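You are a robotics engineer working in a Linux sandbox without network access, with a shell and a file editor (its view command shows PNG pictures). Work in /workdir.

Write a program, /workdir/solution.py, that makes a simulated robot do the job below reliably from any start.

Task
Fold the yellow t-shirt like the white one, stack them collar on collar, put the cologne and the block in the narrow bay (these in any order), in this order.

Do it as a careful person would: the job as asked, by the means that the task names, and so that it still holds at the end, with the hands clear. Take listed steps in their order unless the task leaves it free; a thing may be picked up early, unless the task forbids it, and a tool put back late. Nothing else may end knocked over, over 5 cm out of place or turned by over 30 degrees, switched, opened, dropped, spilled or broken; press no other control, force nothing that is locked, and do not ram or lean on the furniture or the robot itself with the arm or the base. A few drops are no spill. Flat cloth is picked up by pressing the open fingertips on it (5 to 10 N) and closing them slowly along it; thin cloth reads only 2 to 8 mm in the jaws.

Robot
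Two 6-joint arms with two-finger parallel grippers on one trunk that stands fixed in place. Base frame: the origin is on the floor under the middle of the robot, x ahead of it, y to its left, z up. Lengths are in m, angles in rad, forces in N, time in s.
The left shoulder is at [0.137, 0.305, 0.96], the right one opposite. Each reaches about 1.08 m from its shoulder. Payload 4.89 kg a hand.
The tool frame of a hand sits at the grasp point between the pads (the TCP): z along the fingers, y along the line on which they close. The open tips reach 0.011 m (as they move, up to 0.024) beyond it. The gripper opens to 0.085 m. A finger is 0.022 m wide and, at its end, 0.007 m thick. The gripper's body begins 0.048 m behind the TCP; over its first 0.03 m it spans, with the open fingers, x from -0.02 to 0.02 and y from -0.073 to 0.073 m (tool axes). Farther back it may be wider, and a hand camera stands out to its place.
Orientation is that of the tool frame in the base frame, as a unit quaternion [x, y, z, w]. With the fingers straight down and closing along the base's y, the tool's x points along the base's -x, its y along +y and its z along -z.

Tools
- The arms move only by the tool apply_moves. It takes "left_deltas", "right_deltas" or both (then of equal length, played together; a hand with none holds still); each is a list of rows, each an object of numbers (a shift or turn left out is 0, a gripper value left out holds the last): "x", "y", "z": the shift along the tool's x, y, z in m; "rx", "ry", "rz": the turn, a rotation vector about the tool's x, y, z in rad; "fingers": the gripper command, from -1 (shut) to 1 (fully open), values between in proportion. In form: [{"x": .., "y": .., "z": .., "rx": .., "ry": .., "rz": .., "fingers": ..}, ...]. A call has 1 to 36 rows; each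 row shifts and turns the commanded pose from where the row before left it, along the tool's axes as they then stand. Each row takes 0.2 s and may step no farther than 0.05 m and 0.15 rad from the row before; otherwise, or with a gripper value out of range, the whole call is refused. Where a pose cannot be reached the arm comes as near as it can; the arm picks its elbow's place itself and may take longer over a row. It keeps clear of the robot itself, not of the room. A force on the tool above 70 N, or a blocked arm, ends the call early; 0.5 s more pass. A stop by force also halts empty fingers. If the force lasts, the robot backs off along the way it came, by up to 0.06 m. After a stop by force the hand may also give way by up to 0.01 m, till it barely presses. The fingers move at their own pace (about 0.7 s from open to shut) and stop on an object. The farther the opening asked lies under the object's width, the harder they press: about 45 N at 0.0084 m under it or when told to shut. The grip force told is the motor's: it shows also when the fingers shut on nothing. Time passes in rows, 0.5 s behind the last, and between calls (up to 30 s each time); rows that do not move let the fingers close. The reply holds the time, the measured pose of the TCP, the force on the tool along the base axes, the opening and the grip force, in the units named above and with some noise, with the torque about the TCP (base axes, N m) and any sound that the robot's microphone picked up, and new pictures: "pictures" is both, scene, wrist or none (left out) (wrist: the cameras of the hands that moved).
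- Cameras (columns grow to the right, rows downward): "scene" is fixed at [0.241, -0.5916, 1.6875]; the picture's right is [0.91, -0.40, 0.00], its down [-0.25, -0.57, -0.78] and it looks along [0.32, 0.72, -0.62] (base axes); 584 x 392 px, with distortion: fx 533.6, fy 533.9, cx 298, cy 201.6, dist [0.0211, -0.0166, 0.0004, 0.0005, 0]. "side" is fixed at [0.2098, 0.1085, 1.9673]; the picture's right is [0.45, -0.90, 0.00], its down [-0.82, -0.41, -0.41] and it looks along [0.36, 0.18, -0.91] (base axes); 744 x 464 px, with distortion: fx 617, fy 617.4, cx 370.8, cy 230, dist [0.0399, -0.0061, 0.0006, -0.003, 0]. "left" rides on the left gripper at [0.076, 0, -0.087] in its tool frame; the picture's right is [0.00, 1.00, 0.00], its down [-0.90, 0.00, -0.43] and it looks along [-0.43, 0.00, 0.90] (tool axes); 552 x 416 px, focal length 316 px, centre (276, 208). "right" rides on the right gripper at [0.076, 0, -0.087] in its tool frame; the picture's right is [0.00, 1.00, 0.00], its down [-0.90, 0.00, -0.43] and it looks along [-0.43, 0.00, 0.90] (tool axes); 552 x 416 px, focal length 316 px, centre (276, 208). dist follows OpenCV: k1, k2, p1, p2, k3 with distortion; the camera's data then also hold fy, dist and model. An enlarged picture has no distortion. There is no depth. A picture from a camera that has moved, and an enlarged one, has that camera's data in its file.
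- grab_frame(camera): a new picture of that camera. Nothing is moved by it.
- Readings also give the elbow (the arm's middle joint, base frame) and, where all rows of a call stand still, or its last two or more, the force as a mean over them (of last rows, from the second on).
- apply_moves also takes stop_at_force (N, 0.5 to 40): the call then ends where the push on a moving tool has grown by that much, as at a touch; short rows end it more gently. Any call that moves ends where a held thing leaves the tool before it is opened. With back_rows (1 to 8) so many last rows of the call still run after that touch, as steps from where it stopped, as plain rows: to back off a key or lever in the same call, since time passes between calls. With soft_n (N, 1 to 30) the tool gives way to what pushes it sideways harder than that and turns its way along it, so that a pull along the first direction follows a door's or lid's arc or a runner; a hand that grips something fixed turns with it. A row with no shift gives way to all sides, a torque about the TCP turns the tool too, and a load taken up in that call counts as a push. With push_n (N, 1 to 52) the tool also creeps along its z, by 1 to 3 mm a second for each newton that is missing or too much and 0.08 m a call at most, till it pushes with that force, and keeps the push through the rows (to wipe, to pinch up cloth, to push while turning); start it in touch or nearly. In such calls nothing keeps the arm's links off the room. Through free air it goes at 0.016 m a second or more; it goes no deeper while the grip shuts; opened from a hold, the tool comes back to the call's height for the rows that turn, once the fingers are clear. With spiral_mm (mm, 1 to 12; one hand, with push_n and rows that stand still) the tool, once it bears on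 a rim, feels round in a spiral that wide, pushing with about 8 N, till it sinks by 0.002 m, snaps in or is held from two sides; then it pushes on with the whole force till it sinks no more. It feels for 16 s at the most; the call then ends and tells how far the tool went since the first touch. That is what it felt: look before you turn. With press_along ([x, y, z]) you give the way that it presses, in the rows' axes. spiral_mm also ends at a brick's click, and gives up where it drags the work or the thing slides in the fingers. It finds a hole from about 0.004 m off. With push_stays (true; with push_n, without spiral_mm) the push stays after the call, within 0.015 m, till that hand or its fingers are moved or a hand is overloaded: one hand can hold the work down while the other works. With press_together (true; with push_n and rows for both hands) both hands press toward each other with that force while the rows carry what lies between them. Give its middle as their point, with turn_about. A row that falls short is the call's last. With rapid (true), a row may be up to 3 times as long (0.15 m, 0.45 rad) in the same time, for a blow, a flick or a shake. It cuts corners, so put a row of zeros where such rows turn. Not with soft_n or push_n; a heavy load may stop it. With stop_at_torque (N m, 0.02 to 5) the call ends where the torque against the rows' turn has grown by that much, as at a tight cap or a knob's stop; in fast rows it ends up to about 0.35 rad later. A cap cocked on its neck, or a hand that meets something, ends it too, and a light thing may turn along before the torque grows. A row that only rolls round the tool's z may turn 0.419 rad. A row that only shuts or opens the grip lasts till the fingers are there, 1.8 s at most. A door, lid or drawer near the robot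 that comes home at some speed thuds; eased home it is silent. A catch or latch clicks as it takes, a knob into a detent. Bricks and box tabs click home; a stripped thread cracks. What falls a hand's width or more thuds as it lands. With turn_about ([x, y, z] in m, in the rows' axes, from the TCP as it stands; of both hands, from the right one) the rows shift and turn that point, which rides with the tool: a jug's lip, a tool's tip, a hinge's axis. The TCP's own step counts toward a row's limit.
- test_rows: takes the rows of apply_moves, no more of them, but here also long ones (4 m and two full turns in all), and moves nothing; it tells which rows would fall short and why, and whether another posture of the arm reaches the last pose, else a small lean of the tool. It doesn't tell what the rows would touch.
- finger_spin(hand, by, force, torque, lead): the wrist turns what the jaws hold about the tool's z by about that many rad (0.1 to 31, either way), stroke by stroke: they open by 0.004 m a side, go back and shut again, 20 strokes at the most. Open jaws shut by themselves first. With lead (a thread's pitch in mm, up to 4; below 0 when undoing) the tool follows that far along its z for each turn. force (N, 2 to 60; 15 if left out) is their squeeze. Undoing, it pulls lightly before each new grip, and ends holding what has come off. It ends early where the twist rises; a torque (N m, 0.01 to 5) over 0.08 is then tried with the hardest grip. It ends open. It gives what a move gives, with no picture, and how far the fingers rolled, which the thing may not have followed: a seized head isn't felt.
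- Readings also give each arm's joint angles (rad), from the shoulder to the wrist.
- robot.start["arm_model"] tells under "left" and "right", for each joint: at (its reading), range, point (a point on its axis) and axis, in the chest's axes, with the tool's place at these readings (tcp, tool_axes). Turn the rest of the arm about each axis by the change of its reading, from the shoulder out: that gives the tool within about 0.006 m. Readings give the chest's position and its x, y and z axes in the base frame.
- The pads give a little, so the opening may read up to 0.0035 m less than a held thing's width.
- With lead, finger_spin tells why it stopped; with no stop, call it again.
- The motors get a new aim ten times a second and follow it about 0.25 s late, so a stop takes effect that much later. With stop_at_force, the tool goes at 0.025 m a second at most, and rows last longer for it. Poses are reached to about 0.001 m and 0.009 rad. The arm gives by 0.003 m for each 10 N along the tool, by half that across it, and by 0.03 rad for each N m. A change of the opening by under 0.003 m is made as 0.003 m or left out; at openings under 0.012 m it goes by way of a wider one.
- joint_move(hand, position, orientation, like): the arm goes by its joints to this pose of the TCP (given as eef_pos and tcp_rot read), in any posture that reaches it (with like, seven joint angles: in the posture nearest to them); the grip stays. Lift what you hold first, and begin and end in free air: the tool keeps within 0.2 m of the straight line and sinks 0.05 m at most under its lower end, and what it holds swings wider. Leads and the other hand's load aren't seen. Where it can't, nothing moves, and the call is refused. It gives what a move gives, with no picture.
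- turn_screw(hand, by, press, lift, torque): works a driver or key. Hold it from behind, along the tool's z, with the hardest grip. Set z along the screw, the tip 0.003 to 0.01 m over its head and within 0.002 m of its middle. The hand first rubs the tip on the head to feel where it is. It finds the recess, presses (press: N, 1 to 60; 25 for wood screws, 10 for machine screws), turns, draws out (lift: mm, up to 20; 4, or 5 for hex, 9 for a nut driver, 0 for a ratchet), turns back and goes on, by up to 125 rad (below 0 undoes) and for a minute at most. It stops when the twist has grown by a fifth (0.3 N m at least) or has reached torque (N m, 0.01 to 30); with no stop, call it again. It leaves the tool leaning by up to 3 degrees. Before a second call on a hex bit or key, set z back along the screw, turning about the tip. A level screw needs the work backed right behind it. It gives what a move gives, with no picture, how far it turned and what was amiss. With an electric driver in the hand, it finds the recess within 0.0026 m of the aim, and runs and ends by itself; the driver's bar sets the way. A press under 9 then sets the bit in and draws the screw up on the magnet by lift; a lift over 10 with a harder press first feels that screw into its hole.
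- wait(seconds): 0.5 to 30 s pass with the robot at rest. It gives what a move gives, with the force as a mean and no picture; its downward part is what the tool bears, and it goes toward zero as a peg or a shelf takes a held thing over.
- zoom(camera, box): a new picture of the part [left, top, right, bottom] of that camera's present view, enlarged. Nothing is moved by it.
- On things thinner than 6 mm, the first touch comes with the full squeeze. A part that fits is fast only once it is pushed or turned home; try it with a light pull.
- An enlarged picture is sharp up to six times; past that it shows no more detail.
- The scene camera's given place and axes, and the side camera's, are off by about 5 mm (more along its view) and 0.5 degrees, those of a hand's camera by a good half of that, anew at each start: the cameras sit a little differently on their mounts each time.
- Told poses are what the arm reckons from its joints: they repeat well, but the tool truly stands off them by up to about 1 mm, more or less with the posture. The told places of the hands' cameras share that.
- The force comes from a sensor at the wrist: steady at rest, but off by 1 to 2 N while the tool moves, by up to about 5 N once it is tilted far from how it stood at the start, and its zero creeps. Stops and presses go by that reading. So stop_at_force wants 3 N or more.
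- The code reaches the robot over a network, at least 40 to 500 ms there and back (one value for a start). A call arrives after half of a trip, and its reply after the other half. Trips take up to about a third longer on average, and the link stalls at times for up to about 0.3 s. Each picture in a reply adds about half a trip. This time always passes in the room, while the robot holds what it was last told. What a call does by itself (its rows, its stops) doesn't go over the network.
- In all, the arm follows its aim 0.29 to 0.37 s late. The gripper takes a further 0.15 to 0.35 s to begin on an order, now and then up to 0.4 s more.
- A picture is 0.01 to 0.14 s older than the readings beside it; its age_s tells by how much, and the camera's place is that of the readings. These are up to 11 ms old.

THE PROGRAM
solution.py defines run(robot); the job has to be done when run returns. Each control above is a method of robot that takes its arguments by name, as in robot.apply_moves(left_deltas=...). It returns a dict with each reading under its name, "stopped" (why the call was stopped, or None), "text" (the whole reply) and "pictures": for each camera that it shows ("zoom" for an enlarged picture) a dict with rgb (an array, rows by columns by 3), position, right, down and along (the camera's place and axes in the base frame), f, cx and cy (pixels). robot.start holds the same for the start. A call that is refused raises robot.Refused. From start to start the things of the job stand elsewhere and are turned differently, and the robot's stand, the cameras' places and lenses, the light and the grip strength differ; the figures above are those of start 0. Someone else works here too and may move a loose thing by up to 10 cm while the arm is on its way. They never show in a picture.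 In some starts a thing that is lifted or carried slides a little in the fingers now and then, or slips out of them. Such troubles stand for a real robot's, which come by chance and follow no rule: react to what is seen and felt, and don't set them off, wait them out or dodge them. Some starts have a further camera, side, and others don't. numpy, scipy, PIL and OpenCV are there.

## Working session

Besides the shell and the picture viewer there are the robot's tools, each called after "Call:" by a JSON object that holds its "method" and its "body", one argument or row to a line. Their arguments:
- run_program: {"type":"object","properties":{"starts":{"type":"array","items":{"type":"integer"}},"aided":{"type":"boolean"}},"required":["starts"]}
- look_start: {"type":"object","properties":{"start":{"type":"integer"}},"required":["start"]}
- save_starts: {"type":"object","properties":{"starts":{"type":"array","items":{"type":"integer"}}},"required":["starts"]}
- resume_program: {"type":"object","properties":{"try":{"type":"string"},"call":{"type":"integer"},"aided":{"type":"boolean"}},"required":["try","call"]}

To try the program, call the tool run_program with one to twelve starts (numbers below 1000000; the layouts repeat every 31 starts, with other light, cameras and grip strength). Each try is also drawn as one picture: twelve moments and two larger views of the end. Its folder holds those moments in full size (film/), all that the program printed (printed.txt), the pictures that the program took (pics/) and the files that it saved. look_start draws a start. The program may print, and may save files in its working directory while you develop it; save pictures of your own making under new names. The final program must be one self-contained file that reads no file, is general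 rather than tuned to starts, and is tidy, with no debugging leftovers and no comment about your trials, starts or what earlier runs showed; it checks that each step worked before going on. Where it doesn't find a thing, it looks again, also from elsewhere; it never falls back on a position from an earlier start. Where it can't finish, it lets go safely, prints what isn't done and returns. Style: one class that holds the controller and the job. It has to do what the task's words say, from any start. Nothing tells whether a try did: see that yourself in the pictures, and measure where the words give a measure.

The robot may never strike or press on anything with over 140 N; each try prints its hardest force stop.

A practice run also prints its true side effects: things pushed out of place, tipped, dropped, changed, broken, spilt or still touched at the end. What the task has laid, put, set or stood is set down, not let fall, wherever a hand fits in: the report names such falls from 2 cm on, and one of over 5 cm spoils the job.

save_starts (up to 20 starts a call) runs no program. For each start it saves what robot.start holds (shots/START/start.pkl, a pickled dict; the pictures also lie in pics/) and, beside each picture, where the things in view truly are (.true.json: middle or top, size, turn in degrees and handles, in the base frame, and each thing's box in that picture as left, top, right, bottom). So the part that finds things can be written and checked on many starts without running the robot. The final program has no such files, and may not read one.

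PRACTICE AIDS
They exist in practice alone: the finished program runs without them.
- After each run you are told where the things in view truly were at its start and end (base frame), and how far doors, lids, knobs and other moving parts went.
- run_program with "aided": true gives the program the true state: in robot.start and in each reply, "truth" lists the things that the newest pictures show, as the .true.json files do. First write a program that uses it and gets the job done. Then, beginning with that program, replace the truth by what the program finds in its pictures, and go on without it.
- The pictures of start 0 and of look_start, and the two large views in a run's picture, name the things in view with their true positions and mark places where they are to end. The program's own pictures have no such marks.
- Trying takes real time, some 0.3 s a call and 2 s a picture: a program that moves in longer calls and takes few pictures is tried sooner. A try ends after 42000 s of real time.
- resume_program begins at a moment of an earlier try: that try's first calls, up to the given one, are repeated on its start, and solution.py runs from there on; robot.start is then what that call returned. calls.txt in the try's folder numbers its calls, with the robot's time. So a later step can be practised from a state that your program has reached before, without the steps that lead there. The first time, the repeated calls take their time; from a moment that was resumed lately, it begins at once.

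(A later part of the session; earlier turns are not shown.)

```bash
cd /workdir; ls; ls src dev runs; wc -l src/*; cat src/a_core.py
```

```text
__pycache__
dev
pics
runs
shots
solution.py
src
start0
view
dev:
base.py
build.sh
devjob.py
e1.py
e2.py
e3.py
e4.py
geo.py
kin.py
lib.py
sheet.py
t_col.py
t_kin.py
t_plan.py
t_room.py
t_table.py
tables.pkl
tail.py
truth.py

runs:
003_start4
004_start4
005_start19
005_start23
005_start4
006_start4

src:
a_core.py
b_see.py
c_things.py
d_cloth.py
  303 src/a_core.py
  276 src/b_see.py
  244 src/c_things.py
  197 src/d_cloth.py
 1020 total
"""Fold the yellow t-shirt, stack it on the white one and put cologne and block into the narrow bay."""
import cv2
import numpy as np
from scipy import ndimage, optimize
from scipy.spatial.transform import Rotation

HANDS = ('left', 'right')
UP = np.array([0.0, 0.0, 1.0])
TIP = 0.024                      # the shut fingertips reach this far beyond the TCP
OPEN = 0.085
CAMERA = np.array([0.076, 0.0, -0.087])
FINGERS_DOWN = np.diag([-1.0, 1.0, -1.0])
TRAY_HEIGHT, PILE_HEIGHT, TRAY_FLOOR = 0.034, 0.022, 0.004
BLOCK_SIDE = 0.04
BOTTLE_RADIUS, BOTTLE_BODY, BOTTLE_HEIGHT = 0.018, 0.062, 0.09
MAP_STEP = 0.001

# Two ways to hang the shirt between the hands. 'half' is half of the outline that it covers once it is laid down,
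# 'next' are the places that the hands must reach afterwards, both from the middle between the hands.
WIDE_HOLD = dict(span=0.41, longest=0.5, hang=0.36, travel=0.3, thickness=0.03, next=[(-0.28, 0.13)],
                 half=[(0.02, 0.23), (-0.08, 0.2), (-0.31, 0.15)])
HEM_HOLD = dict(span=0.26, longest=0.31, hang=0.41, travel=0.35, thickness=0.012, next=[],
                half=[(0.02, 0.15), (-0.22, 0.15), (-0.23, 0.2), (-0.32, 0.24), (-0.38, 0.07)])


class Failed(Exception):
    """A step could not be done."""


def unit(v):
    v = np.asarray(v, float)
    return v / np.maximum(np.linalg.norm(v, axis=-1, keepdims=True), 1e-9)


def heading(angle):
    return np.stack([np.cos(angle), np.sin(angle)], -1)


def angle_of(v):
    return np.arctan2(v[..., 1], v[..., 0])


def left_of(v):
    return np.stack([-v[..., 1], v[..., 0]], -1)


def wrap(angle):
    return (angle + np.pi) % (2 * np.pi) - np.pi


def length(v):
    return np.linalg.norm(v, axis=-1)


def at_height(xy, z):
    xy = np.asarray(xy, float)
    return np.concatenate([xy, np.broadcast_to(z, xy.shape[:-1])[..., None]], -1)


def disc(radius):
    return cv2.getStructuringElement(cv2.MORPH_ELLIPSE, (2 * int(radius) + 1,) * 2)


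def morph(mask, operation, radius):
    return cv2.morphologyEx(mask.astype(np.uint8), operation, disc(radius)) > 0


def largest(mask):
    count, labels, stats, _ = cv2.connectedComponentsWithStats(mask.astype(np.uint8))
    return labels == 1 + np.argmax(stats[1:, cv2.CC_STAT_AREA]) if count > 1 else mask & False


class Job:
    """Controller and job.

    A hand pose is the vector [x, y, z, yaw, lean x, lean y, opening]: the place of the fingertips, the way
    that the hand camera faces, the lean of the fingers away from straight down, and the opening of the jaws.
    """

    def __init__(self, robot):
        self.robot = robot
        self.state = robot.start
        self.arms = {hand: self.measure_arm(hand) for hand in HANDS}
        self.opening = {hand: self.state[hand + '_grip_width'] for hand in HANDS}
        self.z = 0.75
        self.table = self.tray = self.pile = self.bay = None
        self.things = {}
        self.shirt_at = self.shirt_outline = None
        self.shirt_top = 0.08

    def note(self, text):
        print('%6.1f s: %s' % (self.state['clock'], text), flush=True)

    # ---------------------------------------------------------------- kinematics

    def measure_arm(self, hand):
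        """Link lengths and joint ranges from the robot's own arm model."""
        model, joints = self.state['arm_model'][hand], [0, 1, 3, 4, 5, 6]
        point = np.array(model['point'])[joints] + self.state['chest position']
        axis = np.array(model['axis'])[joints]
        tcp = np.array(model['tcp']) + self.state['chest position']
        return dict(base=point[0], side=-np.sign(axis[0][2]), limits=np.array(model['range'])[joints],
                    upper=length(np.cross(point[2] - point[1], axis[1])),
                    fore=length(np.cross(point[3] - point[2], axis[1])),
                    offset=(point[4] - point[0]) @ axis[1], wrist=abs((point[5] - point[4]) @ axis[4]),
                    tool=abs((tcp - point[4]) @ axis[5]))

    @staticmethod
    def frame(pose):
        """TCP position and rotation matrix of one pose or of an array of poses."""
        flat = np.reshape(pose, (-1, 7))
        swing = Rotation.from_rotvec(at_height(-left_of(flat[:, 4:6]), 0.0))
        turn = (swing * Rotation.from_rotvec(flat[:, 3:4] * UP)).as_matrix() @ FINGERS_DOWN
        turn = turn.reshape(np.shape(pose)[:-1] + (3, 3))
        return pose[..., :3] - TIP * turn[..., 2], turn

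    def bearing(self, hand, point):
        return angle_of(np.asarray(point)[..., :2] - self.arms[hand]['base'][:2])

    def distance(self, hand, point):
        return length(np.asarray(point)[..., :2] - self.arms[hand]['base'][:2])

    def pose(self, hand, point, yaw, tilt=0.0, opening=None):
        """A pose that is tilted about the jaws' line; the yaw is unwound to lie within the wrist's range."""
        bearing = self.bearing(hand, point)
        return np.array([*point, bearing + wrap(yaw - bearing), *(tilt * heading(yaw)),
                         self.opening[hand] if opening is None else opening])

    def now(self, hand):
        """The measured pose of a hand."""
        turn = Rotation.from_quat(self.state[hand + '_tcp_rot'])
        along = turn.apply(UP)
        lean = unit(along[:2]) * np.arccos(np.clip(-along[2], -1, 1))
        facing = (Rotation.from_rotvec(at_height(left_of(lean), 0.0)) * turn).apply([-1.0, 0, 0])
        pose = self.pose(hand, np.array(self.state[hand + '_eef_pos']) + TIP * along, angle_of(facing))
        pose[4:6] = lean
        return pose

    def joints(self, hand, pose):
        """Joint angles, spare reach, and the chain shoulder, elbow, wrists, TCP, camera."""
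        arm = self.arms[hand]
        tcp, turn = self.frame(pose)
        along, across = turn[..., 2], turn[..., 0]
        centre = tcp - arm['tool'] * along
        radius = np.maximum(self.distance(hand, centre), abs(arm['offset']) + 1e-6)
        azimuth = self.bearing(hand, centre) - np.arcsin(arm['offset'] / radius)
        out, normal = at_height(heading(azimuth), 0.0), at_height(left_of(heading(azimuth)), 0.0)
        hinge = unit(np.cross(along, normal))
        wrist = centre - arm['wrist'] * hinge
        far, high = ((wrist - arm['base']) * out).sum(-1), wrist[..., 2] - arm['base'][2]
        span = np.hypot(far, high)
        upper, fore = arm['upper'], arm['fore']
        bend = np.arccos(np.clip((span ** 2 - upper ** 2 - fore ** 2) / (2 * upper * fore), -1, 1))
        lift = np.arctan2(far, high) - np.arctan2(fore * np.sin(bend), upper + fore * np.cos(bend))
        pitch = lift + bend - np.arctan2((hinge * out).sum(-1), hinge[..., 2]) + np.pi / 2
        roll = np.arctan2((np.cross(hinge, across) * along).sum(-1), -(hinge * across).sum(-1))
        angles = np.stack([-arm['side'] * azimuth, lift, bend, (pitch + 1.3) % (2 * np.pi) - 1.3,
                           np.arccos(np.clip(-arm['side'] * (along * normal).sum(-1), -1, 1)),
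                           arm['side'] * roll], -1)
        shoulder = arm['base'] + arm['offset'] * normal
        elbow = arm['base'] + upper * (out * np.sin(lift)[..., None] + UP * np.cos(lift)[..., None])
        chain = [shoulder, elbow + arm['offset'] * normal, elbow, wrist - arm['offset'] * normal, wrist, centre,
                 tcp - 0.05 * along, tcp + turn @ CAMERA]
        return angles, upper + fore - span, np.stack(chain, -2)

    def feasible(self, hand, pose, spare=0.008):
        """Whether the arm reaches these poses and keeps off the table and the wall behind it."""
        angles, left, chain = self.joints(hand, pose)
        limits = self.arms[hand]['limits']
        good = (left >= spare) & (np.sin(angles[..., 4]) > 0.45)
        good &= ((angles > limits[:, 0] + 0.12) & (angles < limits[:, 1] - 0.12)).all(-1)
        good &= (chain[..., 3:6, 2].min(-1) > self.z + 0.125) & (chain[..., 7, 2] > self.z + 0.042)
        if self.table:
            good &= self.on_table(chain[..., :2])[..., 1].max(-1) < self.table['size'][1] - 0.075
        return good

    def leaned(self, hand, poses, spare=0.008):
        """How far each pose must lean away from the shoulder to be reached (nan where nothing helps)."""
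        amounts = np.arange(0.0, 1.45, 0.05)
        trials = np.repeat(poses[..., None, :], len(amounts), -2)
        trials[..., 4:6] += heading(self.bearing(hand, poses))[..., None, :] * amounts[:, None]
        good = self.feasible(hand, trials, spare) & (length(trials[..., 4:6]) < 1.45)
        return np.where(good.any(-1), amounts[good.argmax(-1)], np.nan)

    def within_reach(self, hand, pose):
        """The pose with as much outward lean as it needs."""
        pose = np.array(pose, float)
        pose[4:6] += heading(self.bearing(hand, pose)) * np.nan_to_num(self.leaned(hand, pose), nan=0.6)
        return pose

    def body(self, hand, pose):
        """Points along the links of an arm."""
        chain = self.joints(hand, pose)[2]
        steps = np.linspace(0, 1, 8)[:, None]
        return np.concatenate([chain[..., None, i, :] * (1 - steps) + chain[..., None, i + 1, :] * steps
                               for i in range(chain.shape[-2] - 1)], -2)

    def arm_gap(self, poses):
        """Least distance between the middle lines of the two arms."""
        one, other = (self.body(hand, poses[hand]) for hand in HANDS)
        return length(one[..., None, :] - other[..., None, :, :]).min()

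    # ---------------------------------------------------------------- motion

    def read(self, reply):
        if 'left_eef_pos' in reply:
            self.state = reply
        return reply

    def move(self, paths, speed=0.24, rest=0, **options):
        """Play lists of poses (equally many for each hand) and return why the motion was stopped, if it was."""
        ends = {hand: [self.now(hand)] + [np.asarray(p, float) for p in path] for hand, path in paths.items()}
        dense = {hand: [ends[hand][0]] for hand in paths}
        for leg in range(len(next(iter(paths.values())))):
            count = 1
            for hand in paths:
                a, b = ends[hand][leg:leg + 2]
                count = max(count, length(self.frame(b)[0] - self.frame(a)[0]) / (0.2 * speed),
                            np.hypot(b[3] - a[3], length(b[4:6] - a[4:6])) / 0.135, abs(b[6] - a[6]) / 0.03)
            for hand in paths:
                dense[hand] += list(np.linspace(*ends[hand][leg:leg + 2], int(np.ceil(count - 0.02)) + 1)[1:])
        dense = {hand: self.keep_in_reach(hand, np.array(poses)) for hand, poses in dense.items()}
        rows = self.rows(dense)
        for hand in paths:
            rows[hand] += [{}] * rest
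        for first in range(0, len(next(iter(rows.values()))), 36):
            batch = {hand + '_deltas': rows[hand][first:first + 36] for hand in paths}
            reply = self.read(self.robot.apply_moves(**batch, **options))
            for hand in paths:
                told = [row['fingers'] for row in batch[hand + '_deltas'] if 'fingers' in row]
                if told:
                    self.opening[hand] = (told[-1] + 1) / 2 * OPEN
            if reply['stopped']:
                return reply['stopped']
        return None

    def keep_in_reach(self, hand, poses):
        """Add outward lean, smoothly, wherever a path would leave the arm's reach."""
        need = np.nan_to_num(self.leaned(hand, poses, 0.003))
        need[0] = 0.0
        index = np.arange(len(poses))
        need = np.maximum((need[None] - 0.06 * abs(index[:, None] - index[None])).max(1), 0)
        need[0] = 0.0
        poses[:, 4:6] += heading(self.bearing(hand, poses)) * need[:, None]
        return poses

    def rows(self, dense):
        """Rows for apply_moves; a step that is too long for one row is split."""
        frames = {hand: self.frame(poses) for hand, poses in dense.items()}
        rows = {hand: [] for hand in dense}
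        for i in range(len(next(iter(dense.values()))) - 1):
            steps = {hand: (tcp[i + 1] - tcp[i], Rotation.from_matrix(turn[i].T @ turn[i + 1]).as_rotvec())
                     for hand, (tcp, turn) in frames.items()}
            parts = max(1, *(int(np.ceil(max(length(s) / 0.0498, length(t) / 0.149))) for s, t in steps.values()))
            for hand, (shift, turn) in steps.items():
                for part in range(parts):
                    axes = frames[hand][1][i] @ Rotation.from_rotvec(turn * part / parts).as_matrix()
                    values = np.concatenate([axes.T @ shift, turn]) / parts
                    row = dict(zip(('x', 'y', 'z', 'rx', 'ry', 'rz'), map(float, values)))
                    if abs(dense[hand][i + 1, 6] - dense[hand][i, 6]) > 1e-5:
                        row['fingers'] = float(np.clip(2 * dense[hand][i + 1, 6] / OPEN - 1, -1, 1))
                    rows[hand].append(row)
        return rows

    @staticmethod
    def shifted(pose, by=(0, 0, 0), z=None, opening=None):
        pose = np.array(pose, float)
        pose[:len(by)] += by
        if z is not None:
            pose[2] = z
        if opening is not None:
            pose[6] = opening
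        return pose

    def route(self, hand, goal, clearance=0.15):
        """Three poses that take a hand up, across and down to its goal."""
        start = self.now(hand)
        level = self.z + clearance
        return [self.within_reach(hand, self.shifted(start, z=level)) if start[2] < level - 0.01 else start,
                self.within_reach(hand, self.shifted(goal, z=level)) if goal[2] < level - 0.01 else goal, goal]

    def home(self, hand):
        base = self.arms[hand]['base']
        return self.pose(hand, [base[0] + 0.36, base[1], self.z + 0.3], 0.0, opening=OPEN)

    def travel(self, goals, clearance=0.15):
        """Take hands to their goals through free air; an idle hand that is in the way goes home meanwhile."""
        paths = {hand: self.route(hand, goal, clearance) for hand, goal in goals.items()}
        for idle in set(HANDS) - set(goals):
            busy, = goals
            stations = [self.now(busy), *paths[busy]]
            between = np.concatenate([np.linspace(a, b, 4) for a, b in zip(stations, stations[1:])])
            if self.arm_gap({busy: between, idle: self.now(idle)}) < 0.22:
                self.move({idle: self.route(idle, self.home(idle), 0.2)})
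        return self.move(paths)

    def touch_down(self, hands, depth, force=5.0):
        """Lower hands by at most depth; true if they met something."""
        return bool(self.move({hand: [self.shifted(self.now(hand), [0, 0, -depth])] for hand in hands},
                              speed=0.05, stop_at_force=force))

    def width(self, hand):
        return self.state[hand + '_grip_width']
```

```bash
cd /workdir; cat src/b_see.py src/c_things.py
```

```text
    # ---------------------------------------------------------------- pictures

    @staticmethod
    def project(picture, points):
        """Pixel places of points in the base frame."""
        offset = np.asarray(points, float) - picture['position']
        depth = np.maximum(offset @ picture['along'], 1e-3)
        x, y = offset @ picture['right'] / depth, offset @ picture['down'] / depth
        if picture.get('dist') is not None:
            k1, k2, p1, p2, k3 = picture['dist']
            r2 = np.minimum(x * x + y * y, 1.0)
            gain = 1 + k1 * r2 + k2 * r2 ** 2 + k3 * r2 ** 3
            x, y = (x * gain + 2 * p1 * x * y + p2 * (r2 + 2 * x * x),
                    y * gain + p1 * (r2 + 2 * y * y) + 2 * p2 * x * y)
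        pixels = np.stack([picture['cx'] + picture['f'] * x, picture['cy'] + picture.get('fy', picture['f']) * y], -1)
        return np.clip(pixels, -1e4, 1e4)

    @staticmethod
    def ray(picture, pixels):
        pixels = np.asarray(pixels, float)
        x, y = (pixels[..., 0] - picture['cx']) / picture['f'], (pixels[..., 1] - picture['cy']) / picture['f']
        return unit(x[..., None] * picture['right'] + y[..., None] * picture['down'] + picture['along'])

    def unproject(self, picture, pixels, z):
        """Where the rays through pixels meet the level z."""
        ray = self.ray(picture, pixels)
        return (picture['position'] + ray * ((z - picture['position'][2]) / np.minimum(ray[..., 2:], -0.05)))[..., :2]

    def prepare(self, picture, camera):
        """Add to a picture the mask of the pixels that the robot does not hide."""
        picture = dict(picture)
        hidden = np.zeros(picture['rgb'].shape[:2], np.uint8)
        for hand in HANDS:
            pose = self.now(hand)
            tcp, turn = self.frame(pose)
            gap = self.width(hand) / 2
            for side in (-1, 1):
                box = [[x, side * y, z] for x, z, ys in ((0.014, 0.026 - 0.15 * gap, (gap - 0.003, gap + 0.012)),
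                                                         (0.022, -0.02, (gap - 0.006, gap + 0.03)),
                                                         (0.024, -0.06, (0.0, 0.075)))
                       for y in ys for x in (x, -x)]
                pixels = self.project(picture, tcp + np.array(box) @ turn.T)
                cv2.fillConvexPoly(hidden, cv2.convexHull(pixels.astype(np.int32)), 1)
            if hand != camera:
                for point in self.body(hand, pose):
                    depth = (point - picture['position']) @ picture['along']
                    if depth > 0.1:
                        centre = tuple(int(v) for v in self.project(picture, point))
                        cv2.circle(hidden, centre, int(picture['f'] * 0.08 / depth), 1, -1)
        picture['free'] = ~morph(hidden, cv2.MORPH_DILATE, max(1, picture['f'] / 70))
        return picture

    def snap(self, camera):
        return self.prepare(self.read(self.robot.grab_frame(camera=camera))['pictures'][camera], camera)

    @staticmethod
    def grid(centre, size, step):
        """Table places of the cells of a square map; seen from above, x runs along its columns."""
        ticks = (np.arange(int(size / step)) + 0.5) * step - size / 2
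        return np.stack(np.meshgrid(centre[0] + ticks, centre[1] - ticks), -1)

    @staticmethod
    def place_of(grid, cells):
        step = grid[0, 1, 0] - grid[0, 0, 0]
        return grid[0, 0] + np.asarray(cells, float) * [step, -step]

    @staticmethod
    def cell_of(grid, places):
        step = grid[0, 1, 0] - grid[0, 0, 0]
        return (np.asarray(places) - grid[0, 0]) / [step, -step]

    def rectify(self, picture, grid, z):
        """The picture as a map of the level z, and where it is valid."""
        pixels = self.project(picture, at_height(grid, z)).astype(np.float32)
        colour = cv2.remap(picture['rgb'], pixels, None, cv2.INTER_CUBIC, borderMode=cv2.BORDER_REPLICATE)
        return colour.astype(np.float32), cv2.remap(picture['free'].astype(np.uint8), pixels, None, cv2.INTER_NEAREST) > 0

    @staticmethod
    def coloured(rgb, colour):
        """Mask of the pixels of one of the job's colours."""
        r, g, b = np.moveaxis(cv2.GaussianBlur(rgb.astype(np.float32), (0, 0), 0.8) + 4, -1, 0)
        if colour == 'yellow':
            return (b < 0.56 * r) & (b < 0.62 * g) & (g > 0.66 * r) & (g < 1.04 * r) & (r > 40)
        if colour == 'red':
            return (g < 0.62 * r) & (b < 0.64 * r) & (b > 0.68 * g) & (r > 45)
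        if colour == 'orange':
            return (g < 0.64 * r) & (b < 0.5 * r) & (r > 60)
        if colour == 'teal':
            return (r < 0.78 * g) & (b > 0.82 * g) & (b < 1.25 * g) & (g < 135)
        return (r < 0.72 * b) & (g < 0.94 * b) & (g > 0.68 * b) & (b > 70)

    def blob(self, picture, colour):
        """Pixel at the middle of the largest patch of a colour, or None."""
        patch = largest(morph(self.coloured(picture['rgb'], colour) & picture['free'], cv2.MORPH_OPEN, 2))
        return np.argwhere(patch).mean(0)[::-1] if patch.sum() > 250 else None

    def view_pose(self, hand, target, height, yaw=None):
        """A reachable pose from which the hand camera looks at a table place as steeply as it can."""
        bearing = self.bearing(hand, target)
        options = np.array([(back, tilt, h) for back in np.arange(-0.04, 0.5, 0.02)
                            for tilt in np.arange(-0.3, 1.1, 0.05) for h in height * np.array([1.0, 0.9, 0.8])])
        back, tilt, h = options.T
        off_axis = np.arctan2(back, h) - tilt - 0.445
        facing = bearing if yaw is None else yaw
        poses = np.zeros((len(options), 7))
        poses[:, 3], poses[:, 4:6], poses[:, 6] = facing, tilt[:, None] * heading(facing), OPEN
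        tcp, turn = self.frame(poses)
        poses[:, :3] = at_height(target - back[:, None] * heading(facing), self.z + h) - tcp - turn @ CAMERA
        cost = abs(np.arctan2(back, h)) + 4 * abs(off_axis + 0.16) + 1.5 * (1 - h / height)
        cost[~self.feasible(hand, poses, 0.02) | (self.distance(hand, poses) < 0.3)] = np.inf
        if not np.isfinite(cost.min()):
            raise Failed('no place to look from')
        return poses[cost.argmin()]

    def nearer_hand(self, point):
        return min(HANDS, key=lambda hand: self.distance(hand, point))

    def look(self, target, height=0.5, hand=None):
        hand = hand or self.nearer_hand(target)
        self.travel({hand: self.view_pose(hand, np.asarray(target), height)})
        return self.snap(hand)

    # ---------------------------------------------------------------- the table and what stands on it

    def on_table(self, points):
        """Coordinates along the table's front edge and from there to the wall."""
        return (np.asarray(points) - self.table['corner']) @ self.table['axes'].T

    def table_margin(self, points):
        inside = self.on_table(points)
        return np.minimum(inside, self.table['size'] - inside).min(-1)

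    def fit_table(self, pictures, heap):
        """The rectangle round the heap that best holds the table's colour."""
        step = 0.005
        grid = self.grid(heap, 2.4, step)
        votes, weights = np.zeros(grid.shape[:2]), np.full(grid.shape[:2], 1e-3)
        ring = abs(length(grid - heap) - 0.19) < 0.06
        for picture in pictures:
            rgb, valid = self.rectify(picture, grid, self.z)
            wanted = np.any([self.coloured(rgb, c) for c in ('yellow', 'teal')], 0)
            logs = np.log(cv2.GaussianBlur(rgb, (0, 0), 1.0) + 4)
            tint, light = logs[..., 0] + logs[..., 1] - 2 * logs[..., 2], logs.mean(-1)
            sample = valid & ~morph(wanted, cv2.MORPH_DILATE, 3) & (ring if (ring & valid).sum() > 800 else True)
            sample &= tint < np.percentile(tint[sample], 30) + 0.06
            like = (abs(tint - np.median(tint[sample])) < 0.11) & (abs(light - np.median(light[sample])) < 0.4)
            weight = valid * (picture['f'] / length(at_height(grid, self.z) - picture['position']) / 500) ** 2
            weight = weight * (4.0 if picture.get('dist') is None else 1.0)
            votes += weight * np.where(like | wanted, 1.0, -1.0)
            weights += weight
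        score = (votes / weights - 0.15 * (weights < 2e-3)).astype(np.float32)
        middle = len(score) // 2

        def best_box(angle):
            spin = cv2.getRotationMatrix2D((middle - 0.5, middle - 0.5), -np.degrees(angle), 1)
            turned = cv2.warpAffine(score, spin, score.shape, borderValue=-0.15)
            top, bottom, left, right = middle - 20, middle + 20, middle - 20, middle + 20
            for _ in range(3):
                line = turned[top:bottom].sum(0)
                left, right = middle - 1 - np.cumsum(line[middle - 1::-1]).argmax(), middle + 1 + np.cumsum(line[middle:]).argmax()
                line = turned[:, left:right].sum(1)
                top, bottom = middle - 1 - np.cumsum(line[middle - 1::-1]).argmax(), middle + 1 + np.cumsum(line[middle:]).argmax()
            return turned[top:bottom, left:right].sum(), angle, (left, right, top, bottom)

        angle = max(best_box(a) for a in np.radians(np.arange(-45, 45, 3)))[1]
        _, angle, (left, right, top, bottom) = max(best_box(a) for a in angle + np.radians(np.arange(-2, 2.1, 0.25)))
        axes = np.array([heading(angle), left_of(heading(angle))])
        size = np.array([right - left, bottom - top]) * step
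        centre = heap + np.array([(left + right) / 2 - middle, middle - (top + bottom) / 2]) * step @ axes
        if size[1] > size[0]:
            axes, size = axes[::-1], size[::-1]
        back = axes[1] * np.sign(axes[1] @ centre)
        axes = np.array([-left_of(back), back])
        self.table = dict(corner=centre - size / 2 @ axes, axes=axes, size=size)

    def fit_rectangle(self, grid, mask):
        """Centre, long direction and (length, width) of the smallest rectangle round a mask."""
        corners = self.place_of(grid, cv2.boxPoints(cv2.minAreaRect(np.argwhere(mask)[:, ::-1].astype(np.float32))))
        sides = sorted([corners[1] - corners[0], corners[2] - corners[1]], key=length, reverse=True)
        return dict(centre=corners.mean(0), along=unit(sides[0]), size=length(np.array(sides)))

    @staticmethod
    def within(box, points):
        """Coordinates of points along and across a rectangle, from its centre."""
        return (np.asarray(points) - box['centre']) @ np.array([box['along'], left_of(box['along'])]).T

    def outside(self, box, points):
        """Distance of points from a rectangle, negative within it."""
        over = abs(self.within(box, points)) - box['size'] / 2
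        return length(np.maximum(over, 0)) + np.minimum(over.max(-1), 0)

    def fit_tray(self, picture, near):
        """Find the tray and its narrow bay; false if the picture does not show all of it."""
        grid = self.grid(near, 0.8, 0.001)
        rgb, valid = self.rectify(picture, grid, self.z + TRAY_HEIGHT)
        teal = largest(morph(self.coloured(rgb, 'teal') & valid, cv2.MORPH_OPEN, 4))
        if teal.sum() < 15000:
            return False
        tray = self.fit_rectangle(grid, teal)
        inner = self.outside(tray, grid) < 0
        if (inner & ~valid).sum() > 0.06 * inner.sum() or abs(tray['size'][0] / tray['size'][1] - 1.47) > 0.12:
            self.tray = self.tray or tray
            return False
        along, across = np.moveaxis(self.within(tray, grid), -1, 0)
        if along[teal].mean() > 0:
            tray['along'], along = -tray['along'], -along
        strip = teal & (abs(across) < 0.4 * tray['size'][1])
        ticks = np.round((along[strip] + tray['size'][0] / 2) * 1000).astype(int).clip(0)
        profile = np.bincount(ticks, rgb[strip].sum(-1)) / np.maximum(np.bincount(ticks), 1)
        ridge = ndimage.gaussian_filter1d(profile, 1) - ndimage.median_filter(profile, 15)
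        divider = (60 + ridge[60:100].argmax()) / 1000
        self.tray = tray
        self.bay = dict(centre=tray['centre'] + tray['along'] * (divider - tray['size'][0]) / 2,
                        along=left_of(tray['along']), size=np.array([tray['size'][1] - 0.006, divider - 0.004]))
        return True

    def fit_pile(self, picture):
        """Find the folded white shirt in the tray; its direction 'along' points to its collar."""
        grid = self.grid(self.tray['centre'], 0.5, 0.001)
        rgb, valid = self.rectify(picture, grid, self.z + PILE_HEIGHT)
        inner = (self.outside(self.tray, grid) < -0.008) & valid
        bright = inner & (rgb[..., 0] > 0.88 * rgb[..., 1]) & (rgb[..., 0] > 0.55 * np.percentile(rgb[inner][:, 0], 90))
        shirt = ndimage.binary_fill_holes(largest(morph(bright, cv2.MORPH_OPEN, 3)))
        if shirt.sum() < 20000:
            return False
        pile = self.fit_rectangle(grid, shirt)
        along = self.within(pile, grid[shirt])[:, 0]
        rim = pile['size'][0] / 2 - 0.02
        if (along > rim).sum() > (along < -rim).sum():
            pile['along'] = -pile['along']
        self.pile = pile
        return True

    @staticmethod
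    def solid(name, x, y, yaw, z):
        """Points whose hull is the coloured part of the block or the cologne."""
        if name == 'block':
            rim, height = heading(yaw + np.pi / 4 + np.arange(4) * np.pi / 2) * (BLOCK_SIDE - 0.002) / 2 ** 0.5, BLOCK_SIDE
        else:
            rim, height = heading(np.arange(16) * np.pi / 8) * BOTTLE_RADIUS, BOTTLE_BODY
        return np.concatenate([at_height(rim + [x, y], z + 0.001), at_height(rim + [x, y], z + height)])

    def fit_thing(self, name, picture, floor=0.0, in_tray=False):
        """Best match of the block's or the cologne's outline in a picture: (quality, place, yaw) or None."""
        mask = self.coloured(picture['rgb'], 'red' if name == 'block' else 'blue') & picture['free']
        places = self.unproject(picture, np.argwhere(mask)[:, ::-1], self.z + floor + 0.025)
        keep = self.table_margin(places) > -0.03
        keep &= (self.outside(self.bay, places) < 0.012) if in_tray else (self.outside(self.tray, places) > 0.006)
        mask[mask] = keep
        if not mask.any():
            return None
        scale = picture['f'] / np.median(length(at_height(places[keep], self.z) - picture['position']))
        mask = morph(mask, cv2.MORPH_OPEN, scale * 0.001)
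        count, labels, stats, _ = cv2.connectedComponentsWithStats(morph(mask, cv2.MORPH_DILATE, scale * 0.016).astype(np.uint8))
        best = None
        for label in 1 + np.argsort(-stats[1:, cv2.CC_STAT_AREA])[:4]:
            pixels = np.argwhere(mask & (labels == label))[:, ::-1].astype(np.float32)
            if len(pixels) < (0.012 * scale) ** 2:
                continue
            hull = cv2.convexHull(pixels)
            area = cv2.contourArea(hull)

            def mismatch(v):
                model = cv2.convexHull(self.project(picture, self.solid(name, *v, self.z + floor)).astype(np.float32))
                common = cv2.intersectConvexConvex(hull, model)[0]
< truncated lines 267-274 >
...    if best is None or 1 - fit.fun > best[0]:
                    best = (1 - fit.fun, fit.x[:2], fit.x[2])
        return best

    # ---------------------------------------------------------------- survey

    def survey(self):
        """Find the table, its height, the tray and the loose things."""
        pictures = [self.prepare(picture, camera) for camera, picture in self.state['pictures'].items()]
        heap_view, heap_pixel = self.search('yellow', pictures)
        heap = self.unproject(heap_view, heap_pixel, self.z + 0.025)
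        tray = self.unproject(*self.search('teal', pictures), self.z + 0.015)
        views = {self.nearer_hand(heap): heap}
        self.travel({hand: self.view_pose(hand, views[hand], 0.5) if hand in views else self.home(hand)
                     for hand in HANDS}, 0.26)
        close = self.snap(self.nearer_hand(heap))
        pixel = self.blob(close, 'yellow')
        if pixel is None:
            raise Failed('the yellow t-shirt is not where it seemed to be')
        rays = np.array([self.ray(heap_view, heap_pixel), self.ray(close, pixel)])
        if rays[0] @ rays[1] < 0.95:
            depths = np.linalg.lstsq(rays.T * [1, -1], close['position'] - heap_view['position'], rcond=None)[0]
            self.z = close['position'][2] + depths[1] * rays[1][2] - 0.03
        self.shirt_at = self.unproject(close, pixel, self.z + 0.025)
        pictures += [close, self.look(tray, 0.45), self.snap('scene')]
        self.fit_table(pictures, self.shirt_at)
        self.fit_tray(pictures[-2], tray)
        self.feel_table(pictures[-3:-1])
        self.find_tray(tray, pictures[-2])
        far_end = self.shirt_at + 0.25 * unit(self.shirt_at - self.tray['centre'])
        pictures.append(self.look(far_end, 0.5))
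        self.fit_table(pictures, self.shirt_at)
        for name in ('cologne', 'block'):
            self.find_thing(name, pictures[-1:] + [close])

    def search(self, colour, pictures):
        """A picture that shows a colour and the pixel; the hands look around if the fixed cameras do not."""
        for picture in pictures:
            if picture.get('dist') is not None and self.blob(picture, colour) is not None:
                return picture, self.blob(picture, colour)
        for bearing in (0.0, 0.5, -0.5):
            for hand in HANDS:
                picture = self.look(self.arms[hand]['base'][:2] + 0.75 * heading(bearing), 0.5, hand)
                if self.blob(picture, colour) is not None:
                    return picture, self.blob(picture, colour)
        raise Failed('nothing %s in sight' % colour)

    def feel_table(self, pictures):
        """Take the table's height by touching a bare place of it."""
        grid = self.grid(self.shirt_at, 1.2, 0.005)
        bare = np.zeros(grid.shape[:2], bool)
        for picture in pictures:
            rgb, valid = self.rectify(picture, grid, self.z)
            plain = np.ptp(rgb, axis=-1) < 0.2 * rgb.max(-1)
            bare |= morph(valid & plain & (self.table_margin(grid) > 0), cv2.MORPH_ERODE, 8)
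        room = ndimage.distance_transform_edt(bare) * 0.005 + 0.04
        if self.tray:
            room = np.minimum(room, self.outside(self.tray, grid))
        reach = np.minimum(*(self.distance(hand, grid) for hand in HANDS))
        worth = np.where(bare & (self.on_table(grid)[..., 1] < self.table['size'][1] - 0.2), np.minimum(room, 0.12), -1)
        spot = grid[np.unravel_index((worth - np.maximum(reach - 0.85, 0) - 0.01 * reach).argmax(), worth.shape)]
        hand = self.nearer_hand(spot)
        above = self.pose(hand, at_height(spot, self.z + 0.06), self.bearing(hand, spot), opening=0.0)
        self.travel({hand: self.within_reach(hand, above)})
        if not self.touch_down([hand], 0.12):
            raise Failed('the table was not felt')
        self.z = self.now(hand)[2] + 0.0003 * self.state[hand + '_force'][2]
        self.note('the table is %.3f m high' % self.z)

    def find_tray(self, near, picture=None):
        """Measure tray, bay and white shirt, looking again from other places until a picture shows them well."""
        for height, shift in ((0.45, 0.0), (0.52, 0.0), (0.5, 0.08), (0.5, -0.08), (0.42, 0.0)):
            picture = picture or self.look(near + shift * self.table['axes'][1], height)
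            if self.fit_tray(picture, near) and self.fit_pile(picture):
                return
            near, picture = self.tray['centre'] if self.tray else near, None
        raise Failed('the tray with the white t-shirt was not found')

    def find_thing(self, name, pictures=()):
        """Locate the block or the cologne on the table, looking along all of it if need be."""
        places = [self.things[name]['place']] if name in self.things else []
        places += [self.table['corner'] + self.table['size'] * [u, v] @ self.table['axes']
                   for v in (0.35, 0.7) for u in (0.6, 0.85, 0.35, 0.1)]
        pictures, best = list(pictures), None
        while pictures or places:
            picture = pictures.pop(0) if pictures else self.look(places.pop(0), 0.45)
            fit = self.fit_thing(name, picture)
            if fit and (best is None or fit[0] > best[0]):
                best = fit
            if best and best[0] > 0.6:
                self.things[name] = dict(place=best[1], yaw=best[2])
                return
        raise Failed('the %s was not found standing on the table' % name)

    # ---------------------------------------------------------------- the cologne and the block

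    def clearance(self, poses, ignore=None):
        """Least distance of fingers, knuckles and camera from the tray and the loose things."""
        tcp, turn = self.frame(poses)
        gap = poses[..., 6, None, None] / 2
        fixed = np.array([[x, side * y, z] for side in (-1, 1) for x in (-1, 1) for x, y, z in (
            (0.011 * x, 0.008, 0.022), (0.011 * x, 0.016, -0.012), (0.02 * x, 0.034, -0.05))]
            + [CAMERA + [0.02, y, 0.015] for y in (-0.025, 0.025)] + [[0.045, 0, -0.15], [0.045, 0, -0.22]])
        spread = np.sign(fixed[:, 1:2]) * (np.arange(len(fixed)) < 12)[:, None] * [0, 1, 0]
        points = tcp[..., None, :] + np.einsum('...ij,...kj->...ki', turn, fixed + gap * spread)
        height = points[..., 2] - self.z
        gaps = [np.maximum(self.outside(self.tray, points[..., :2]), height - TRAY_HEIGHT)] if ignore != 'tray' else []
        for name, thing in self.things.items():
            if name != ignore:
                top = BLOCK_SIDE if name == 'block' else BOTTLE_HEIGHT
                gaps.append(np.maximum(length(points[..., :2] - thing['place']) - 0.028, height - top))
        return np.min(gaps, axis=(0, -1)) if gaps else np.ones(poses.shape[:-1])

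    def upright_poses(self, hand, place, z, yaws, tilts, opening):
        """All combinations of yaws and tilts at one place."""
        yaws, tilts = np.meshgrid(self.bearing(hand, place) + wrap(yaws - self.bearing(hand, place)), tilts, indexing='ij')
        poses = np.zeros(yaws.shape + (7,))
        poses[..., :3], poses[..., 3], poses[..., 6] = at_height(place, z), yaws, opening
        poses[..., 4:6] = tilts[..., None] * heading(yaws)
        return poses

    def plan_carry(self, name, hand, goal, in_bay=False):
        """Grip and set-down poses with the same tilt, so that the thing stays upright; (cost, grip, set-down)."""
        thing, tilts = self.things[name], np.arange(0.0, 0.66, 0.05)
        any_yaw = np.radians(np.arange(0, 360, 10))
        z, size = (0.011, BLOCK_SIDE) if name == 'block' else (0.03, 2 * BOTTLE_RADIUS)
        grips = self.upright_poses(hand, thing['place'], self.z + z,
                                   thing['yaw'] + np.arange(4) * np.pi / 2 if name == 'block' else any_yaw, tilts, size + 0.026)
        downs = self.upright_poses(hand, goal, self.z + z + in_bay * TRAY_FLOOR,
                                   angle_of(self.tray['along']) + any_yaw, tilts, size + 0.012)

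        def cost(poses, room):
            lifted = poses + np.eye(7)[2] * 0.06
            good = self.feasible(hand, poses) & self.feasible(hand, lifted) & (room > 0.003)
            turn = abs(poses[..., 3] - self.bearing(hand, poses))
            return np.where(good, 0.08 * turn + 25 * np.maximum(0.025 - room, 0), np.inf)

        pick = cost(grips, self.clearance(grips, name)) + tilts
        if self.shirt_outline is not None and not in_bay:
            tips = grips[..., None, :2] + left_of(heading(grips[..., None, 3])) * (size / 2 + 0.018) * [[1], [-1]]
            pick += 25 * np.maximum(0.025 - length(tips[..., None, :] - self.shirt_outline).min((-1, -2)), 0)
        if in_bay:
            others = {other: thing for other, thing in self.things.items() if other != name}
            self.things, known = others, self.things
            put = cost(downs, self.clearance(downs, 'tray'))
            self.things = known
            askew = abs(heading(downs[..., 3]) @ self.bay['along'])
            put += np.where(askew < 0.55, askew, np.inf)
        else:
            put = cost(downs, self.clearance(downs, name))
        tilt = (pick.min(0) + put.min(0)).argmin()
        return (pick[:, tilt].min() + put[:, tilt].min(),
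                grips[pick[:, tilt].argmin(), tilt], downs[put[:, tilt].argmin(), tilt])

    def carry(self, name, goal, in_bay=False):
        """Pick up the block or the cologne and stand it at the goal; false if the grip failed or was lost."""
        size = BLOCK_SIDE if name == 'block' else 2 * BOTTLE_RADIUS
        for _ in range(4):
            (cost, grip, down), hand = min(((self.plan_carry(name, h, goal, in_bay), h) for h in HANDS),
                                           key=lambda plan: plan[0][0])
            if not np.isfinite(cost):
                raise Failed('no hand can take the %s there' % name)
            above = self.shifted(grip, z=self.z + (0.1 if name == 'block' else 0.125), opening=OPEN)
            self.travel({hand: self.within_reach(hand, above)})
            fit, before = self.fit_thing(name, self.snap(hand)), self.things[name]['place']
            if not fit or fit[0] < 0.6:
                self.find_thing(name)
                continue
            self.things[name] = dict(place=fit[1], yaw=fit[2])
            if length(fit[1] - before) < 0.015:
                break
        else:
            return False
        cost, grip, down = self.plan_carry(name, hand, goal, in_bay)
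        if not np.isfinite(cost):
            return False
        self.move({hand: [self.within_reach(hand, self.shifted(grip, z=above[2] - 0.02))]})
        if self.move({hand: [self.shifted(grip, [0, 0, 0.05]), grip]}, stop_at_force=8):
            self.let_go(hand, grip[6])
            return False
        self.move({hand: [self.shifted(grip, opening=size - 0.012)]}, rest=4)
        self.move({hand: [self.shifted(grip, [0, 0, 0.02], opening=size - 0.012)]})
        if not size - 0.008 < self.width(hand) < size + 0.005:
            self.touch_down([hand], 0.02)
            self.let_go(hand, grip[6])
            return False
        way = self.carry_route(name, hand, grip, down)
        self.move({hand: [self.shifted(pose, opening=size - 0.012) for pose in way]}, speed=0.15)
        held = self.width(hand) > size - 0.01
        if held:
            self.move({hand: [self.shifted(down, [0, 0, -0.008], opening=size - 0.012)]}, speed=0.05, stop_at_force=4)
            held = self.width(hand) > size - 0.01
        self.things[name] = dict(place=self.now(hand)[:2], yaw=self.things[name]['yaw'] + down[3] - grip[3])
        self.let_go(hand, down[6])
        return held

    def carry_route(self, name, hand, grip, down):
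        """Poses for a carried thing: low over the bare table, higher over what lies in the way."""
        poses = np.linspace(grip, down, int(length(down[:2] - grip[:2]) / 0.03) + 2)
        poses[:, 4:6] = length(grip[4:6]) * heading(poses[:, 3])
        places, rise = poses[:, :2], np.full(len(poses), 0.02)
        rise[self.outside(self.tray, places) < 0.06] = TRAY_HEIGHT + 0.025
        if self.shirt_outline is not None:
            rise[length(places[:, None] - self.shirt_outline).min(1) < 0.075] = self.shirt_top + 0.02
        for other, thing in self.things.items():
            if other != name:
                top = (BLOCK_SIDE if other == 'block' else BOTTLE_HEIGHT) + 0.02
                rise = np.where(length(places - thing['place']) < 0.085, np.maximum(rise, top), rise)
        poses[:, 2] = grip[2] + ndimage.maximum_filter1d(rise, 3)
        return [*poses, self.shifted(down, [0, 0, 0.022])]

    def let_go(self, hand, opening):
        """Open the jaws, then lift the hand clear."""
        pose = self.shifted(self.now(hand), opening=opening)
        self.move({hand: [pose]}, rest=3)
        self.move({hand: [self.shifted(pose, [0, 0, 0.04]), self.within_reach(hand, self.shifted(pose, z=self.z + 0.15))]})

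    def clear_work_area(self):
        """Park the cologne and the block where neither the shirt nor the hands will touch them."""
        busy = [self.shirt_outline[::4], np.linspace(self.shirt_at, self.pile['centre'], 6)]
        for side in (1, -1):
            plan = self.plan_lay(HEM_HOLD, side, things=False)
            busy += [plan['cover']] + [point + back * unit(self.arms[hand]['base'][:2] - point) for back in (0.1, 0.2)
                                       for hand in HANDS for point in [np.array(plan[hand])]]
        busy = np.concatenate(busy)
        spots = self.grid(self.shirt_at, 2.0, 0.02).reshape(-1, 2)
        spots = spots[(self.table_margin(spots) > 0.045) & (self.outside(self.tray, spots) > 0.055)]
        reach = {hand: self.distance(hand, spots) for hand in HANDS}
        fetchable = np.any([(reach[h] < 0.97) & (reach[h] > 0.35) for h in HANDS
                            if self.distance(h, self.bay['centre']) < 0.95], 0)
        room = np.minimum(length(spots[:, None] - busy).min(1), 0.2)
        for name in sorted(self.things, key=lambda n: length(self.things[n]['place'] - self.shirt_at), reverse=True):
            for _ in range(4):
                place = self.things[name]['place']
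                other, = (thing['place'] for n, thing in self.things.items() if n != name)
                worth = np.where(fetchable & (length(spots - other) > 0.11), room - 0.06 * length(spots - place), -1)
                ready = min(self.plan_carry(name, hand, self.bay['centre'], True)[0] for hand in HANDS) < np.inf
                if ready and length(place - busy).min() > min(0.15, room[worth.argmax()] - 0.025):
                    break
                goal = next((spots[i] for i in np.argsort(-worth)[:200]
                             if min(self.plan_carry(name, hand, spots[i])[0] for hand in HANDS) < 1.0), None)
                if goal is None:
                    break
                self.note('parking the %s' % name)
                if self.carry(name, goal):
                    break
                self.find_thing(name)
```

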